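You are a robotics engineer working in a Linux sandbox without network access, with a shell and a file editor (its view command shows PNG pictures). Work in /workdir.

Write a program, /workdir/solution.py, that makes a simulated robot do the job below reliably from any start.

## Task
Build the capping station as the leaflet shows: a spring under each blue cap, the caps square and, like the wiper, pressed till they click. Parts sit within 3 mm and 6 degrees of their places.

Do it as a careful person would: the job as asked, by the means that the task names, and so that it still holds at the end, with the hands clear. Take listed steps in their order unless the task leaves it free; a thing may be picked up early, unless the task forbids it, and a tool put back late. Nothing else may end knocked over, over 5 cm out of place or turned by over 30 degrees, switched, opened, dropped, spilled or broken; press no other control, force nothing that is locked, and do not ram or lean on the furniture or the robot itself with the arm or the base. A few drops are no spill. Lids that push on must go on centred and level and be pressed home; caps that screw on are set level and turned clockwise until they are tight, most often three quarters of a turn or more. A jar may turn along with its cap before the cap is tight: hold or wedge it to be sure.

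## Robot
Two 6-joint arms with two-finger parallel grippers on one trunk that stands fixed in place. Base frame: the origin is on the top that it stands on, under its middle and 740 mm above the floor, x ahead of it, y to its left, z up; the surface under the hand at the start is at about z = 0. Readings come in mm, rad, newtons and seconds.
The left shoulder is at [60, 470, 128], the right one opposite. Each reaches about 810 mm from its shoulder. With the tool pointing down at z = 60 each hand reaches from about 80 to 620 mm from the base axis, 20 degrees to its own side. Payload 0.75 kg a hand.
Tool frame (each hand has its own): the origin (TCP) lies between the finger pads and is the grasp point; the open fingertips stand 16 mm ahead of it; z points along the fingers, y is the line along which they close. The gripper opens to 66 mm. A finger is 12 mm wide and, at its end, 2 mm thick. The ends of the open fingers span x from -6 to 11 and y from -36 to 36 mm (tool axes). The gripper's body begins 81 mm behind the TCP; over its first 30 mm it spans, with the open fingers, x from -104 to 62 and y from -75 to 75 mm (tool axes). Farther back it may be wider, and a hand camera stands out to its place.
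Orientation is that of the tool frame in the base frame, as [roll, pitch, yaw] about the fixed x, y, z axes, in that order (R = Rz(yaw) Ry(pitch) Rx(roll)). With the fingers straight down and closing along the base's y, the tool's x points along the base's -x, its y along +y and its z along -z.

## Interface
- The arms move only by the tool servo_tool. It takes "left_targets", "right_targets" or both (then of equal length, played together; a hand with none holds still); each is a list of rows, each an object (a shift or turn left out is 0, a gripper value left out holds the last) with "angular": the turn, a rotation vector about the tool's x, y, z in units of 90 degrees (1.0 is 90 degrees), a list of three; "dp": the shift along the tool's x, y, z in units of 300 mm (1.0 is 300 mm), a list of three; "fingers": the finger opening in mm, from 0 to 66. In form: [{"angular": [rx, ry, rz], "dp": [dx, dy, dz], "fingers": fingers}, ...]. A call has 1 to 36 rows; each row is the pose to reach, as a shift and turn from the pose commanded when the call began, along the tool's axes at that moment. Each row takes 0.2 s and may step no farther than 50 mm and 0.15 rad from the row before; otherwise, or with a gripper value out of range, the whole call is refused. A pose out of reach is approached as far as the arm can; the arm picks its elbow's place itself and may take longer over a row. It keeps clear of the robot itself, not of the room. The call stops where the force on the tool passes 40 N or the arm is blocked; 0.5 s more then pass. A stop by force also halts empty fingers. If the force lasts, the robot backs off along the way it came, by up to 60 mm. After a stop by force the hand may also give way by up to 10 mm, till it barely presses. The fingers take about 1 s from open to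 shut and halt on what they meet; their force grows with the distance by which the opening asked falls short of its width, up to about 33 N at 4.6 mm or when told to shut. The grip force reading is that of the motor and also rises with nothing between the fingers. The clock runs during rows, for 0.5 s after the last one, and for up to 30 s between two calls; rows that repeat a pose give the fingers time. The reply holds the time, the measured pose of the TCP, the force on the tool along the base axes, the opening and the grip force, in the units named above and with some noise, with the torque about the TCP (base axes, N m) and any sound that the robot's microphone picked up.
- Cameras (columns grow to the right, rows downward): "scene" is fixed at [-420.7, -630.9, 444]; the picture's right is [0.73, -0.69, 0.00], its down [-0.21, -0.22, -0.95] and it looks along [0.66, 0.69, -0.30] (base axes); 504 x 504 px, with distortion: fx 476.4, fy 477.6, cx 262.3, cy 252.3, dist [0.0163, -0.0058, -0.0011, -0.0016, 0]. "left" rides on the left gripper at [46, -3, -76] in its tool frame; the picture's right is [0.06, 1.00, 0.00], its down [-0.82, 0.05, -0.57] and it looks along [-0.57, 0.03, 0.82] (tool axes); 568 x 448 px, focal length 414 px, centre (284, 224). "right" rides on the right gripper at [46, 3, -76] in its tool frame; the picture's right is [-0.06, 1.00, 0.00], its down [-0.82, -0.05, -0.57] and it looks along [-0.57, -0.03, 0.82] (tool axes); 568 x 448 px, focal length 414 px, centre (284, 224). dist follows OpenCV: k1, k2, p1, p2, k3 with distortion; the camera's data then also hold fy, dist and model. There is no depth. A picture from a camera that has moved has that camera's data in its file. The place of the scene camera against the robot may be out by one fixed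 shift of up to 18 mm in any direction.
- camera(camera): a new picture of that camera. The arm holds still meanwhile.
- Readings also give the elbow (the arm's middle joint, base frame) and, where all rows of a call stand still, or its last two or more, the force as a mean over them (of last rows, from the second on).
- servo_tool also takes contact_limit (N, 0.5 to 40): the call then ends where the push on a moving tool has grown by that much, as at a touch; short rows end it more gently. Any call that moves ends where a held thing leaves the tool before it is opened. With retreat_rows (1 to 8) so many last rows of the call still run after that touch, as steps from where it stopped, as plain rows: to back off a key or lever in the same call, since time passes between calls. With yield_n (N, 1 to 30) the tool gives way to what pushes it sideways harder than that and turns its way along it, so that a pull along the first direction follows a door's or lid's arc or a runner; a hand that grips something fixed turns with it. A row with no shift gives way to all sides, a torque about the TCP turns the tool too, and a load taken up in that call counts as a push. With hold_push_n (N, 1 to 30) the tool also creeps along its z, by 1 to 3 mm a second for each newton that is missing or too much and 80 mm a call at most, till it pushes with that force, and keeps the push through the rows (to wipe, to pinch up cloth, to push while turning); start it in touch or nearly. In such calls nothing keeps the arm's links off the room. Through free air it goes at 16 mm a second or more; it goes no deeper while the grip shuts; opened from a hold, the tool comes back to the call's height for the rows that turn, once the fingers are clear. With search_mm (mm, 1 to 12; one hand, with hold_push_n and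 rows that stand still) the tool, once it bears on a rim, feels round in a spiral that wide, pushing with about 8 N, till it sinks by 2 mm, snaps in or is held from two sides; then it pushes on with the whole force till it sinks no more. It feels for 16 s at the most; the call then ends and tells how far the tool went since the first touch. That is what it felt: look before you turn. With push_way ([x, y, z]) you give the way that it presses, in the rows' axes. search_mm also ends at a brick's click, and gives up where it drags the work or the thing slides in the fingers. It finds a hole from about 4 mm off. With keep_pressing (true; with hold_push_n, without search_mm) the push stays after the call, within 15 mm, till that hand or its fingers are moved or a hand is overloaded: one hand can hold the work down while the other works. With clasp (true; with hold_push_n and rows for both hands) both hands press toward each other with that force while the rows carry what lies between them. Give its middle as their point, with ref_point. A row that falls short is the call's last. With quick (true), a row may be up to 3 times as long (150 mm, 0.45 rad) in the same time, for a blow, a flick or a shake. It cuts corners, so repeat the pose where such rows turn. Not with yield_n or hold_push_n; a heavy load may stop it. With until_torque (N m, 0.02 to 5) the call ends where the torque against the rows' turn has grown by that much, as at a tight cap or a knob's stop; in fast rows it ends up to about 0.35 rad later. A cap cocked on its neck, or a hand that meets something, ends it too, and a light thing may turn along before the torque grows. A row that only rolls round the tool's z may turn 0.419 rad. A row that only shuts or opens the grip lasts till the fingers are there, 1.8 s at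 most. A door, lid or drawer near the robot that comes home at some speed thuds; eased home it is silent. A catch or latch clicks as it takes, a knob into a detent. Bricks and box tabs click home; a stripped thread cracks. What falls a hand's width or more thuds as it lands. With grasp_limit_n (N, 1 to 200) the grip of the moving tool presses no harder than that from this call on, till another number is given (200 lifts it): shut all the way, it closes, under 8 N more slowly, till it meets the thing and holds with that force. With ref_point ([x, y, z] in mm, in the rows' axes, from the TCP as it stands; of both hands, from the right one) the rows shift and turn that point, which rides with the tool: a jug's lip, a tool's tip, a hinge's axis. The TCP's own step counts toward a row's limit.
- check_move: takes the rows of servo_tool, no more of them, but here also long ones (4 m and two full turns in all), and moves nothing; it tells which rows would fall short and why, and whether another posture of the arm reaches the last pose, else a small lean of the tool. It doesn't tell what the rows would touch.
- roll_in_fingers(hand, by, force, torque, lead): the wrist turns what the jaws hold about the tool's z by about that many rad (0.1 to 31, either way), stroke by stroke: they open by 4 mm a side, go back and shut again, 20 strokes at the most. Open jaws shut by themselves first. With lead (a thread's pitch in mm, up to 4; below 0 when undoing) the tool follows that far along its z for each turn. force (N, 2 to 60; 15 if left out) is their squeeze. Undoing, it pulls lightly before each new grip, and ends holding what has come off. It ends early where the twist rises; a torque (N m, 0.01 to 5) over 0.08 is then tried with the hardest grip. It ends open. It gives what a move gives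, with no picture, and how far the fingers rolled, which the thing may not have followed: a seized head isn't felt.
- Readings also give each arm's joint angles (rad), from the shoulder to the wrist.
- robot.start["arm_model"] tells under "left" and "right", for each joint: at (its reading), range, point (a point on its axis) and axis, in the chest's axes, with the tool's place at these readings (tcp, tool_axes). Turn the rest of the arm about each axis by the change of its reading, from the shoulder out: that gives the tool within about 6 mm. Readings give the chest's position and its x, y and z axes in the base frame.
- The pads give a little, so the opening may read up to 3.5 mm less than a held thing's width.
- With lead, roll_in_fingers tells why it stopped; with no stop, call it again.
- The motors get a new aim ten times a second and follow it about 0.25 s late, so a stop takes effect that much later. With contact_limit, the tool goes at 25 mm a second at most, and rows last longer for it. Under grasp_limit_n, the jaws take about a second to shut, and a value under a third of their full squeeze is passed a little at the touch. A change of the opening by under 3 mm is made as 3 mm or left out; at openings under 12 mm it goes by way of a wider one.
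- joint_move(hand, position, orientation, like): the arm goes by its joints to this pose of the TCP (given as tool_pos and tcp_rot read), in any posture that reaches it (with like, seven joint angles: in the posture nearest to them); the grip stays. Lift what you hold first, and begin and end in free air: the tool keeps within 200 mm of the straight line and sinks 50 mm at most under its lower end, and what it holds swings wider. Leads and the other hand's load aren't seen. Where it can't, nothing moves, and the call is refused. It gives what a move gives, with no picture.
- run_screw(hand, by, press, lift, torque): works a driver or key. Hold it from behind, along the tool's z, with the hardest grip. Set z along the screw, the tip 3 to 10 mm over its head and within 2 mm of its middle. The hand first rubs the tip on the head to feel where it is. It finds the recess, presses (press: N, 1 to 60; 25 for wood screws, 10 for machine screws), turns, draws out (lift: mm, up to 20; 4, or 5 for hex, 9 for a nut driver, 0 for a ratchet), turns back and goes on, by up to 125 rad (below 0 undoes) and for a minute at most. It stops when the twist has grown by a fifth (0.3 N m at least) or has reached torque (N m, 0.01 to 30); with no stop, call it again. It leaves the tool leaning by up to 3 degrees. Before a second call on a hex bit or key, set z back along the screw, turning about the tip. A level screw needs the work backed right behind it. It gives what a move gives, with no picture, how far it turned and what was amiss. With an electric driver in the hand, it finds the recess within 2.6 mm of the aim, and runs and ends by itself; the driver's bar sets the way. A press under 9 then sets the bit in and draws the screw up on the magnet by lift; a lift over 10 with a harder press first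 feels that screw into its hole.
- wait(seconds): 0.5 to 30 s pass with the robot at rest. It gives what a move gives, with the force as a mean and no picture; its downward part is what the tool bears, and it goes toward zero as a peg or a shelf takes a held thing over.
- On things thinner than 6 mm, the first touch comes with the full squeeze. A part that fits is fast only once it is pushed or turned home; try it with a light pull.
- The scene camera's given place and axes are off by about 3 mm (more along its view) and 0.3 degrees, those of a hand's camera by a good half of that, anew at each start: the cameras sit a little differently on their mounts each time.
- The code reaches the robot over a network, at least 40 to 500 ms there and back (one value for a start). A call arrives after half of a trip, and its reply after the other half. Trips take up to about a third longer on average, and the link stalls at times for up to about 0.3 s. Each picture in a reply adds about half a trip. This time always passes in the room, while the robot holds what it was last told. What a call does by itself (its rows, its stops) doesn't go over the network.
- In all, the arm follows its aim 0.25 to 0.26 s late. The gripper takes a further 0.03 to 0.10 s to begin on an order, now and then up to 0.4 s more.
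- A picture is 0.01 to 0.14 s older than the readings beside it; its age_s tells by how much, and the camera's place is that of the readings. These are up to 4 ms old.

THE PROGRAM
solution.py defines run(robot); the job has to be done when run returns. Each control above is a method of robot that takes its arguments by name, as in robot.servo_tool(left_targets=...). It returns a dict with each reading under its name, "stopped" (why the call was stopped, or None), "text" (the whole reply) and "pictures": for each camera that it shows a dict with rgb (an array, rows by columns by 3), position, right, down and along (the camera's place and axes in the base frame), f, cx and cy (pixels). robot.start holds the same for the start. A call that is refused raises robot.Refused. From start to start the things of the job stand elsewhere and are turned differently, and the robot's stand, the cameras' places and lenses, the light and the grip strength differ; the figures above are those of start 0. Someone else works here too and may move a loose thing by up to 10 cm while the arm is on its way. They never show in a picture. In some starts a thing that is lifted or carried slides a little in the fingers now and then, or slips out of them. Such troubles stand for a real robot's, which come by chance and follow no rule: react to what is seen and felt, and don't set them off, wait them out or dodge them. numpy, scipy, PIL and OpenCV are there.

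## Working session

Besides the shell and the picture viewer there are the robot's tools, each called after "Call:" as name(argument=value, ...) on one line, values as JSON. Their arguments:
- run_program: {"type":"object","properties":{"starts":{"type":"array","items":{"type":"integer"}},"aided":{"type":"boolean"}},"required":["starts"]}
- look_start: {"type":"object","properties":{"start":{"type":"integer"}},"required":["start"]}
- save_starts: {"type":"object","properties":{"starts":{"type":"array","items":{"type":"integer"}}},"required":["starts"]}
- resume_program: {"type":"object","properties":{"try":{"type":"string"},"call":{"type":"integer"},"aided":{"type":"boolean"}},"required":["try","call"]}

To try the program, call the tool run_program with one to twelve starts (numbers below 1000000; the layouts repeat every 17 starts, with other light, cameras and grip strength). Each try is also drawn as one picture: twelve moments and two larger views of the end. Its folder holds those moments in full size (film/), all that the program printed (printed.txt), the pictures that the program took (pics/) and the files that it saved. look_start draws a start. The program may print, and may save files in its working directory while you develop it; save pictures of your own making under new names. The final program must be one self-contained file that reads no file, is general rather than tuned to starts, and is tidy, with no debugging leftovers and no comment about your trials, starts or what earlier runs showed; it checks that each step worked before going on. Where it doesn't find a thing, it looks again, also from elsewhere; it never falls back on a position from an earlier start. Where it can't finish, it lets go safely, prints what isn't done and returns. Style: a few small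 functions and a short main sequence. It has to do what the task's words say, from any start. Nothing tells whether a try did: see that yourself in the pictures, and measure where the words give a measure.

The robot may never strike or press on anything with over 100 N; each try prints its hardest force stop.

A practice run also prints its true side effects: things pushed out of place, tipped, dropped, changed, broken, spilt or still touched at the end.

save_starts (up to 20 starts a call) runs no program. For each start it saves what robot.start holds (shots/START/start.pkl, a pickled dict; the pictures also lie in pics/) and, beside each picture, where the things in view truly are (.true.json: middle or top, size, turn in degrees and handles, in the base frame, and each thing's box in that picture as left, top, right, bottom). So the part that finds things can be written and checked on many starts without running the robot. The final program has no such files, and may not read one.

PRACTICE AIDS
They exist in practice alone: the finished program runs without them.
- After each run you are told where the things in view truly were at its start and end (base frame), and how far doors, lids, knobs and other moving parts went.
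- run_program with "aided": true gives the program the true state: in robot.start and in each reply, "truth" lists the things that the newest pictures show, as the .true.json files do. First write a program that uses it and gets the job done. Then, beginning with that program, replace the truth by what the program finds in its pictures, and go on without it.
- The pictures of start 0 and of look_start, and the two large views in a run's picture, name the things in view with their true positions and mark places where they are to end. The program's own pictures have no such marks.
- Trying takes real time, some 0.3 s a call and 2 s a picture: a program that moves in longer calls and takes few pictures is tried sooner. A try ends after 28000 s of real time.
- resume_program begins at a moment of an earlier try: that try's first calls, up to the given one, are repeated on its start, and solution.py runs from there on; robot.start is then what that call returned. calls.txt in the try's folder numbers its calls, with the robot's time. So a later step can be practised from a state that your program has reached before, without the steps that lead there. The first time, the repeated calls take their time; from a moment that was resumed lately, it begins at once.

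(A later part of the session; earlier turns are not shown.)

Call:
run_program(starts=[103,104,105,106,107,108,109,110,111,112,113,114], aided=true)

```text
start 103: the simulator could not run this start; take another

start 104: the program ran to its end; ended at 1585 s after 537 calls; force stops 0; side effects: none; picture: runs/021_start104/film.png
truly, at the start (base frame, mm): lift gear middle [433.0, -60.0, 11.0], turned 149.0 degrees; waste ink pad middle [337.0, 448.0, 17.0], turned 144.0 degrees; spittoon funnel middle [240.0, 224.0, 15.0], turned 106.0 degrees; cap sled middle [359.0, 242.0, 17.0], turned 68.0 degrees; cap spring middle [475.0, -304.0, 8.0], turned 129.0 degrees; nozzle cap middle [290.0, -382.0, 9.0], turned 157.0 degrees; nozzle cap middle [378.0, -130.0, 9.0], turned 125.0 degrees; nozzle cap middle [425.0, -190.0, 9.0], turned -154.0 degrees; nozzle cap middle [524.0, -201.0, 9.0], turned 165.0 degrees; peg strip middle [375.0, -255.0, 8.0], turned -90.0 degrees; station leaflet middle [626.0, 57.0, 133.0], turned -88.0 degrees
truly, at the end (base frame, mm): lift gear middle [249.0, -19.0, 21.0], turned 176.0 degrees; waste ink pad middle [285.0, 107.0, 27.0], turned 90.0 degrees; spittoon funnel middle [284.0, 107.0, 45.0], turned 90.0 degrees; cap sled middle [289.0, -19.0, 36.0], turned 90.0 degrees; cap spring middle [288.0, 17.0, 39.0], turned 160.0 degrees; nozzle wiper middle [285.0, 63.0, 26.0], turned -90.0 degrees; nozzle cap middle [289.0, -7.0, 55.0], turned -89.0 degrees; nozzle cap middle [289.0, -31.0, 55.0], turned 90.0 degrees; nozzle cap middle [289.0, 17.0, 55.0], turned -90.0 degrees; nozzle cap middle [289.0, -55.0, 55.0], turned -90.0 degrees; peg strip middle [375.0, -255.0, 8.0], turned -90.0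 degrees
532 The capping station is built.

start 105: the program ran to its end; ended at 1506 s after 504 calls; force stops 0; side effects: none; picture: runs/021_start105/film.png
truly, at the start (base frame, mm): lift gear middle [106.0, -61.0, 11.0], turned -157.0 degrees; waste ink pad middle [28.0, 198.0, 17.0], turned -146.0 degrees; spittoon funnel middle [37.0, 99.0, 15.0], turned 123.0 degrees; cap sled middle [442.0, 358.0, 17.0], turned 97.0 degrees; cap spring middle [353.0, -102.0, 8.0], turned -159.0 degrees; cap spring middle [369.0, -16.0, 8.0], turned 97.0 degrees; cap spring middle [327.0, 110.0, 8.0], turned 93.0 degrees; cap spring middle [151.0, -327.0, 8.0], turned 68.0 degrees; nozzle wiper middle [202.0, 232.0, 16.0], turned 7.0 degrees; nozzle cap middle [142.0, -119.0, 9.0], turned -173.0 degrees; nozzle cap middle [389.0, -279.0, 9.0], turned 14.0 degrees; nozzle cap middle [337.0, 27.0, 9.0], turned 97.0 degrees; nozzle cap middle [231.0, -151.0, 9.0], turned 93.0 degrees; station leaflet middle [554.0, -16.0, 133.0], turned -85.0 degrees; peg strip middle [325.0, -255.0, 8.0], turned -90.0 degrees
truly, at the end (base frame, mm): lift gear middle [199.0, -19.0, 21.0], turned -163.0 degrees; waste ink pad middle [235.0, 106.0, 27.0], turned -90.0 degrees; spittoon funnel middle [234.0, 107.0, 45.0], turned 90.0 degrees; cap sled middle [239.0, -20.0, 36.0], turned 90.0 degrees; cap spring middle [238.0, -56.0, 39.0], turned 59.0 degrees; cap spring middle [239.0, -31.0, 39.0], turned 27.0 degrees; nozzle wiper middle [235.0, 63.0, 26.0], turned -90.0 degrees; nozzle cap middle [239.0, -56.0, 55.0], turned -89.0 degrees; nozzle cap middle [239.0, 16.0, 55.0], turned 90.0 degrees; nozzle cap middle [239.0, -8.0, 55.0], turned 90.0 degrees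; nozzle cap middle [239.0, -32.0, 55.0], turned 90.0 degrees; peg strip middle [325.0, -255.0, 8.0], turned -90.0 degrees
245 Trying again: the sled or something beside it has moved
264 Trying again: the sled or something beside it has moved
500 The capping station is built.

start 106: the simulator could not run this start; take another

start 107: the program ran to its end; ended at 2472 s after 833 calls; force stops 0; side effects: none; picture: runs/021_start107/film.png
truly, at the start (base frame, mm): lift gear middle [190.0, -238.0, 11.0], turned 53.0 degrees; waste ink pad middle [254.0, 335.0, 17.0], turned 121.0 degrees; spittoon funnel middle [264.0, 508.0, 15.0], turned 169.0 degrees; cap sled middle [356.0, 405.0, 17.0], turned -92.0 degrees; cap spring middle [237.0, -89.0, 8.0], turned 58.0 degrees; cap spring middle [213.0, 91.0, 18.0], turned -144.0 degrees; cap spring middle [60.0, -244.0, 8.0], turned -124.0 degrees; cap spring middle [77.0, -349.0, 8.0], turned -162.0 degrees; nozzle wiper middle [318.0, 214.0, 16.0], turned -174.0 degrees; nozzle cap middle [282.0, 95.0, 9.0], turned 125.0 degrees; nozzle cap middle [413.0, -170.0, 9.0], turned 171.0 degrees; nozzle cap middle [351.0, -18.0, 9.0], turned -1.0 degrees; nozzle cap middle [414.0, -234.0, 9.0], turned 71.0 degrees; peg strip middle [275.0, -205.0, 8.0], turned -90.0 degrees; station leaflet middle [535.0, 147.0, 133.0], turned -90.0 degrees
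truly, at the end (base frame, mm): lift gear middle [149.0, 31.0, 21.0], turned 44.0 degrees; waste ink pad middle [185.0, 156.0, 27.0], turned 90.0 degrees; spittoon funnel middle [184.0, 156.0, 45.0], turned 90.0 degrees; cap sled middle [189.0, 30.0, 36.0], turned -90.0 degrees; cap spring middle [189.0, 18.0, 39.0], turned 138.0 degrees; cap spring middle [188.0, 67.0, 39.0], turned -126.0 degrees; cap spring middle [189.0, 43.0, 39.0], turned -38.0 degrees; cap spring middle [189.0, -6.0, 39.0], turned 98.0 degrees; nozzle wiper middle [185.0, 113.0, 26.0], turned 90.0 degrees; nozzle cap middle [189.0, 63.0, 57.0], turned -85.0 degrees; nozzle cap middle [413.0, -170.0, 9.0], turned 171.0 degrees; nozzle cap middle [351.0, -18.0, 9.0], turned -1.0 degrees; nozzle cap middle [414.0, -234.0, 9.0], turned 71.0 degrees; peg strip middle [275.0, -205.0, 8.0], turned -90.0 degrees; station leaflet middle [535.0, 147.0, 133.0], turned -90.0 degrees
172 Trying again: stopped in row 8 (right hand): the force on the tool changed by as much as was asked; the commanded pose now lies on the row's line, as far along as the tool got
395 Trying again: the fingers missed the spring
428 Trying again: the fingers missed the spring
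650 Trying again: the cap would not go on its seat
701 Trying again: the cap slipped out
829 Not finished: a cap was not found. Still to be fitted: cap, cap, cap, cap

start 108: the program ran to its end; ended at 3173 s after 970 calls; force stops 0; side effects: none; picture: runs/021_start108/film.png
truly, at the start (base frame, mm): lift gear middle [415.0, -86.0, 11.0], turned 157.0 degrees; waste ink pad middle [413.0, 62.0, 17.0], turned 133.0 degrees; spittoon funnel middle [93.0, 62.0, 15.0], turned -34.0 degrees; cap sled middle [377.0, 270.0, 17.0], turned 70.0 degrees; cap spring middle [487.0, -206.0, 8.0], turned 29.0 degrees; cap spring middle [199.0, 7.0, 6.0], turned 95.0 degrees; cap spring middle [217.0, -137.0, 14.0], turned 33.0 degrees; cap spring middle [395.0, -170.0, 8.0], turned 11.0 degrees; nozzle wiper middle [286.0, 185.0, 16.0], turned -40.0 degrees; nozzle cap middle [225.0, -261.0, 9.0], turned -62.0 degrees; nozzle cap middle [279.0, -306.0, 9.0], turned 101.0 degrees; nozzle cap middle [326.0, -386.0, 9.0], turned 116.0 degrees; nozzle cap middle [140.0, -325.0, 9.0], turned 132.0 degrees; peg strip middle [375.0, -305.0, 8.0], turned -90.0 degrees; station leaflet middle [624.0, 22.0, 133.0], turned -91.0 degrees
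truly, at the end (base frame, mm): lift gear middle [249.0, -69.0, 21.0], turned 175.0 degrees; waste ink pad middle [285.0, 57.0, 27.0], turned 90.0 degrees; spittoon funnel middle [285.0, 57.0, 45.0], turned -90.0 degrees; cap sled middle [289.0, -69.0, 36.0], turned -90.0 degrees; cap spring middle [289.0, -81.0, 39.0], turned 121.0 degrees; cap spring middle [289.0, -105.0, 39.0], turned -68.0 degrees; nozzle wiper middle [285.0, 13.0, 26.0], turned -90.0 degrees; nozzle cap middle [289.0, -57.0, 55.0], turned -90.0 degrees; nozzle cap middle [289.0, -33.0, 55.0], turned 90.0 degrees; nozzle cap middle [326.0, -386.0, 9.0], turned 116.0 degrees; nozzle cap middle [140.0, -325.0, 9.0], turned 132.0 degrees; peg strip middle [375.0, -305.0, 8.0], turned -90.0 degrees
191 Trying again: the pad cannot be put down as it is held
509 Trying again: the fingers missed the cap
545 Trying again: the fingers missed the cap
579 Trying again: the fingers missed the cap
614 Trying again: the fingers missed the cap
649 Trying again: the fingers missed the cap
685 Trying again: the fingers missed the cap
719 Trying again: the fingers missed the cap
754 Trying again: the fingers missed the cap
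789 Trying again: the fingers missed the cap
825 Trying again: the fingers missed the cap
859 Trying again: the fingers missed the cap
894 Trying again: the fingers missed the cap
929 Trying again: the fingers missed the cap
965 Trying again: the fingers missed the cap
965 Not finished: the fingers missed the cap. Still to be fitted: cap, cap

start 109: the program did not end by itself; ended at 118 s after 51 calls; force stops 0; side effects: none; picture: runs/021_start109/film.png
truly, at the start (base frame, mm): lift gear middle [383.0, -100.0, 11.0], turned -87.0 degrees; waste ink pad middle [133.0, 317.0, 17.0], turned -163.0 degrees; spittoon funnel middle [79.0, 208.0, 15.0], turned -62.0 degrees; cap sled middle [503.0, 300.0, 17.0], turned -158.0 degrees; cap spring middle [207.0, 5.0, 8.0], turned -55.0 degrees; cap spring middle [353.0, -32.0, 8.0], turned 141.0 degrees; cap spring middle [310.0, -150.0, 8.0], turned -166.0 degrees; cap spring middle [171.0, -151.0, 8.0], turned -165.0 degrees; nozzle wiper middle [348.0, 303.0, 16.0], turned -47.0 degrees; nozzle cap middle [188.0, -194.0, 9.0], turned 125.0 degrees; nozzle cap middle [244.0, -347.0, 9.0], turned 87.0 degrees; nozzle cap middle [381.0, 92.0, 9.0], turned -12.0 degrees; nozzle cap middle [221.0, -287.0, 9.0], turned -154.0 degrees; peg strip middle [375.0, -255.0, 8.0], turned -90.0 degrees; station leaflet middle [540.0, -96.0, 133.0], turned -83.0 degrees
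truly, at the end (base frame, mm): lift gear middle [383.0, -100.0, 11.0], turned -87.0 degrees; waste ink pad middle [133.0, 317.0, 17.0], turned -163.0 degrees; spittoon funnel middle [79.0, 208.0, 15.0], turned -62.0 degrees; cap sled middle [503.0, 300.0, 17.0], turned -158.0 degrees; cap spring middle [207.0, 5.0, 8.0], turned -55.0 degrees; cap spring middle [353.0, -32.0, 8.0], turned 141.0 degrees; cap spring middle [310.0, -150.0, 8.0], turned -166.0 degrees; cap spring middle [171.0, -151.0, 8.0], turned -165.0 degrees; nozzle wiper middle [348.0, 303.0, 16.0], turned -47.0 degrees; nozzle cap middle [188.0, -194.0, 9.0], turned 125.0 degrees; nozzle cap middle [244.0, -347.0, 9.0], turned 87.0 degrees; nozzle cap middle [381.0, 92.0, 9.0], turned -12.0 degrees; nozzle cap middle [221.0, -287.0, 9.0], turned -154.0 degrees; peg strip middle [375.0, -255.0, 8.0], turned -90.0 degrees; station leaflet middle [540.0, -96.0, 133.0], turned -83.0 degrees

start 110: the program did not end by itself; ended at 155 s after 61 calls; force stops 0; side effects: none; picture: runs/021_start110/film.png
truly, at the start (base frame, mm): waste ink pad middle [409.0, 185.0, 17.0], turned -13.0 degrees; spittoon funnel middle [88.0, 167.0, 15.0], turned -118.0 degrees; cap sled middle [423.0, 31.0, 17.0], turned 51.0 degrees; cap spring middle [556.0, -325.0, 8.0], turned -9.0 degrees; cap spring middle [322.0, -306.0, 8.0], turned -13.0 degrees; cap spring middle [422.0, -138.0, 8.0], turned -102.0 degrees; cap spring middle [196.0, -387.0, 8.0], turned -77.0 degrees; nozzle wiper middle [422.0, 262.0, 16.0], turned -125.0 degrees; nozzle cap middle [335.0, -449.0, 9.0], turned -91.0 degrees; nozzle cap middle [283.0, -175.0, 9.0], turned -179.0 degrees; nozzle cap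 middle [467.0, -133.0, 9.0], turned 153.0 degrees; peg strip middle [375.0, -255.0, 8.0], turned -90.0 degrees; station leaflet middle [617.0, 45.0, 133.0], turned -94.0 degrees
truly, at the end (base frame, mm): lift gear middle [146.0, -164.0, 11.0], turned 4.0 degrees; waste ink pad middle [409.0, 185.0, 17.0], turned -13.0 degrees; spittoon funnel middle [88.0, 167.0, 15.0], turned -118.0 degrees; cap sled middle [423.0, 31.0, 17.0], turned 51.0 degrees; cap spring middle [556.0, -325.0, 8.0], turned -9.0 degrees; cap spring middle [322.0, -306.0, 8.0], turned -13.0 degrees; cap spring middle [422.0, -138.0, 8.0], turned -102.0 degrees; cap spring middle [196.0, -387.0, 8.0], turned -77.0 degrees; nozzle wiper middle [422.0, 262.0, 16.0], turned -125.0 degrees; nozzle cap middle [335.0, -449.0, 9.0], turned -91.0 degrees; nozzle cap middle [283.0, -175.0, 9.0], turned -179.0 degrees; nozzle cap middle [467.0, -133.0, 9.0], turned 153.0 degrees; nozzle cap middle [90.0, -332.0, 9.0], turned -23.0 degrees; peg strip middle [375.0, -255.0, 8.0], turned -90.0 degrees; station leaflet middle [617.0, 45.0, 133.0], turned -94.0 degrees

start 111: the program ran to its end; ended at 1434 s after 494 calls; force stops 0; side effects: none; picture: runs/021_start111/film.png
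truly, at the start (base frame, mm): lift gear middle [410.0, -247.0, 11.0], turned 73.0 degrees; waste ink pad middle [371.0, 19.0, 17.0], turned -28.0 degrees; spittoon funnel middle [386.0, 118.0, 15.0], turned -107.0 degrees; cap sled middle [315.0, 404.0, 17.0], turned 60.0 degrees; cap spring middle [341.0, -162.0, 8.0], turned -66.0 degrees; cap spring middle [389.0, -55.0, 8.0], turned 69.0 degrees; cap spring middle [136.0, -97.0, 8.0], turned 99.0 degrees; nozzle wiper middle [294.0, 265.0, 16.0], turned -53.0 degrees; nozzle cap middle [187.0, -244.0, 9.0], turned -174.0 degrees; nozzle cap middle [250.0, -274.0, 9.0], turned -79.0 degrees; nozzle cap middle [148.0, -289.0, 9.0], turned 25.0 degrees; nozzle cap middle [436.0, -91.0, 9.0], turned -131.0 degrees; peg strip middle [325.0, -305.0, 8.0], turned -90.0 degrees; station leaflet middle [578.0, -53.0, 133.0], turned -92.0 degrees
truly, at the end (base frame, mm): lift gear middle [199.0, -69.0, 21.0], turned 104.0 degrees; waste ink pad middle [235.0, 57.0, 27.0], turned 90.0 degrees; spittoon funnel middle [235.0, 58.0, 45.0], turned -90.0 degrees; cap sled middle [239.0, -69.0, 36.0], turned 90.0 degrees; cap spring middle [239.0, -58.0, 39.0], turned 55.0 degrees; cap spring middle [239.0, -105.0, 39.0], turned -79.0 degrees; cap spring middle [239.0, -82.0, 39.0], turned 83.0 degrees; cap spring middle [238.0, -34.0, 39.0], turned 63.0 degrees; nozzle wiper middle [235.0, 13.0, 26.0], turned -90.0 degrees; nozzle cap middle [239.0, -81.0, 55.0], turned -89.0 degrees; nozzle cap middle [239.0, -57.0, 55.0], turned -89.0 degrees; nozzle cap middle [239.0, -33.0, 55.0], turned 91.0 degrees; nozzle cap middle [239.0, -105.0, 55.0], turned -90.0 degrees; peg strip middle [325.0, -305.0, 8.0], turned -90.0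 degrees
286 Trying again: the spring or something beside it has moved
438 The cap was pressed down, but no click was heard.
489 The capping station is built.

start 112: the program ran to its end; ended at 1142 s after 370 calls; force stops 0; side effects: none; picture: runs/021_start112/film.png
truly, at the start (base frame, mm): lift gear middle [154.0, 7.0, 11.0], turned -141.0 degrees; waste ink pad middle [333.0, 298.0, 17.0], turned -82.0 degrees; spittoon funnel middle [107.0, 293.0, 15.0], turned 109.0 degrees; cap sled middle [423.0, 401.0, 17.0], turned 143.0 degrees; cap spring middle [387.0, 43.0, 8.0], turned 64.0 degrees; cap spring middle [273.0, -229.0, 8.0], turned 65.0 degrees; cap spring middle [401.0, -265.0, 6.0], turned -141.0 degrees; cap spring middle [99.0, -36.0, 8.0], turned -168.0 degrees; nozzle wiper middle [443.0, 34.0, 16.0], turned -172.0 degrees; nozzle cap middle [317.0, -381.0, 9.0], turned -83.0 degrees; nozzle cap middle [402.0, 131.0, 9.0], turned 75.0 degrees; nozzle cap middle [218.0, -297.0, 9.0], turned -85.0 degrees; station leaflet middle [603.0, 99.0, 133.0], turned -86.0 degrees; peg strip middle [394.0, -209.0, 8.0], turned -55.0 degrees
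truly, at the end (base frame, mm): lift gear middle [249.0, 31.0, 21.0], turned -152.0 degrees; spittoon funnel middle [284.0, 158.0, 45.0], turned -90.0 degrees; cap sled middle [289.0, 31.0, 36.0], turned 90.0 degrees; cap spring middle [288.0, 67.0, 39.0], turned 34.0 degrees; cap spring middle [288.0, 19.0, 39.0], turned 110.0 degrees; cap spring middle [401.0, -265.0, 6.0], turned -141.0 degrees; cap spring middle [288.0, 44.0, 39.0], turned 169.0 degrees; nozzle wiper middle [285.0, 113.0, 26.0], turned 90.0 degrees; nozzle cap middle [317.0, -381.0, 9.0], turned -83.0 degrees; nozzle cap middle [231.0, -101.0, 9.0], turned -29.0 degrees; nozzle cap middle [402.0, 131.0, 9.0], turned 75.0 degrees; nozzle cap middle [218.0, -297.0, 9.0], turned -85.0 degrees; peg strip middle [394.0, -209.0, 8.0], turned -55.0 degrees
215 Trying again: the wiper or something beside it has moved
366 Not finished: there is no way to take the spring. Still to be fitted: spring, cap, cap, cap, cap

start 113: the program did not end by itself; ended at 174 s after 63 calls; force stops 0; side effects: none; picture: runs/021_start113/film.png
truly, at the start (base frame, mm): lift gear middle [192.0, -230.0, 11.0], turned -20.0 degrees; waste ink pad middle [212.0, 214.0, 17.0], turned 172.0 degrees; spittoon funnel middle [408.0, 426.0, 15.0], turned 13.0 degrees; cap sled middle [389.0, 262.0, 17.0], turned -85.0 degrees; cap spring middle [320.0, -163.0, 8.0], turned 40.0 degrees; cap spring middle [427.0, -404.0, 8.0], turned -175.0 degrees; nozzle wiper middle [200.0, 393.0, 16.0], turned 69.0 degrees; nozzle cap middle [203.0, -400.0, 9.0], turned -125.0 degrees; nozzle cap middle [288.0, -234.0, 9.0], turned -20.0 degrees; nozzle cap middle [271.0, -354.0, 9.0], turned -173.0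 degrees; nozzle cap middle [246.0, -199.0, 9.0], turned -176.0 degrees; peg strip middle [375.0, -255.0, 8.0], turned -90.0 degrees
truly, at the end (base frame, mm): lift gear middle [192.0, -230.0, 11.0], turned -20.0 degrees; waste ink pad middle [212.0, 214.0, 17.0], turned 172.0 degrees; spittoon funnel middle [408.0, 426.0, 15.0], turned 13.0 degrees; cap sled middle [389.0, 262.0, 17.0], turned -85.0 degrees; cap spring middle [382.0, 42.0, 8.0], turned -17.0 degrees; cap spring middle [320.0, -163.0, 8.0], turned 40.0 degrees; cap spring middle [427.0, -404.0, 8.0], turned -175.0 degrees; cap spring middle [286.0, -41.0, 18.0], turned -131.0 degrees; nozzle wiper middle [200.0, 393.0, 16.0], turned 69.0 degrees; nozzle cap middle [203.0, -400.0, 9.0], turned -125.0 degrees; nozzle cap middle [288.0, -234.0, 9.0], turned -20.0 degrees; nozzle cap middle [271.0, -354.0, 9.0], turned -173.0 degrees; nozzle cap middle [246.0, -199.0, 9.0], turned -176.0 degrees; station leaflet middle [578.0, 11.0, 133.0], turned -90.0 degrees; peg strip middle [375.0, -255.0, 8.0], turned -90.0 degrees

start 114: the simulator could not run this start; take another
```

```bash
cd /workdir; ls runs | tail -20; wc -l src/*.py
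```

```text
019_start42
019_start43
019_start45
019_start47
019_start49
019_start50
020_start0
020_start14
021_start103
021_start104
021_start105
021_start106
021_start107
021_start108
021_start109
021_start110
021_start111
021_start112
021_start113
021_start114
   69 src/a_geom.py
  125 src/b_shapes.py
  104 src/c_parts.py
  182 src/d_vision.py
   46 src/e_arm0.py
  110 src/e_arm1.py
   62 src/f_calib.py
   89 src/g_room.py
   92 src/h_detect.py
  141 src/i_station0.py
  262 src/j_handling.py
  167 src/k_build.py
 1449 total
```

```bash
cd /workdir; for s in 109 110 113 103 106 114; do echo "== $s"; ls runs/021_start$s 2>/dev/null; tail -5 runs/021_start$s/printed.txt; tail -3 runs/021_start$s/calls.txt; tail -5 runs/021_start$s/debug.txt; done
```

```text
== 109
calls.txt
debug.txt
film
film.png
log.pkl
pics
printed.txt
solution.py
49 111.8 s servo_tool
50 111.9 s camera
51 118.2 s servo_tool
== 110
calls.txt
debug.txt
film
film.png
log.pkl
pics
printed.txt
solution.py
59 144.7 s servo_tool
60 145.1 s camera
61 154.5 s servo_tool
== 113
calls.txt
debug.txt
film
film.png
log.pkl
pics
printed.txt
solution.py
61 165.3 s camera
62 173.5 s servo_tool
63 173.6 s camera
== 103
debug.txt
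log.pkl
pics
printed.txt
solution.py
== 106
debug.txt
log.pkl
pics
printed.txt
solution.py
== 114
debug.txt
log.pkl
pics
printed.txt
solution.py
[68 0s 49]     is it gear 0 [1. 0. 0.] 0.39 0.38
[68 0s 49]     is it gear 0 [0. 1. 0.] 0.37 0.3
[68 0s 49]     is it gear 0 [0. 0. 1.] 0.4 0.27
[68 0s 50]     is it peg strip 0 [0. 0. 1.] 0.8 3.12
[68 0s 50]     inspected peg strip 0.8 [ 371.49 -210.04    7.75] [-0. -0.  1.] 2tail: cannot open 'runs/021_start103/calls.txt' for reading: No such file or directory
tail: cannot open 'runs/021_start106/calls.txt' for reading: No such file or directory
tail: cannot open 'runs/021_start114/calls.txt' for reading: No such file or directory
```

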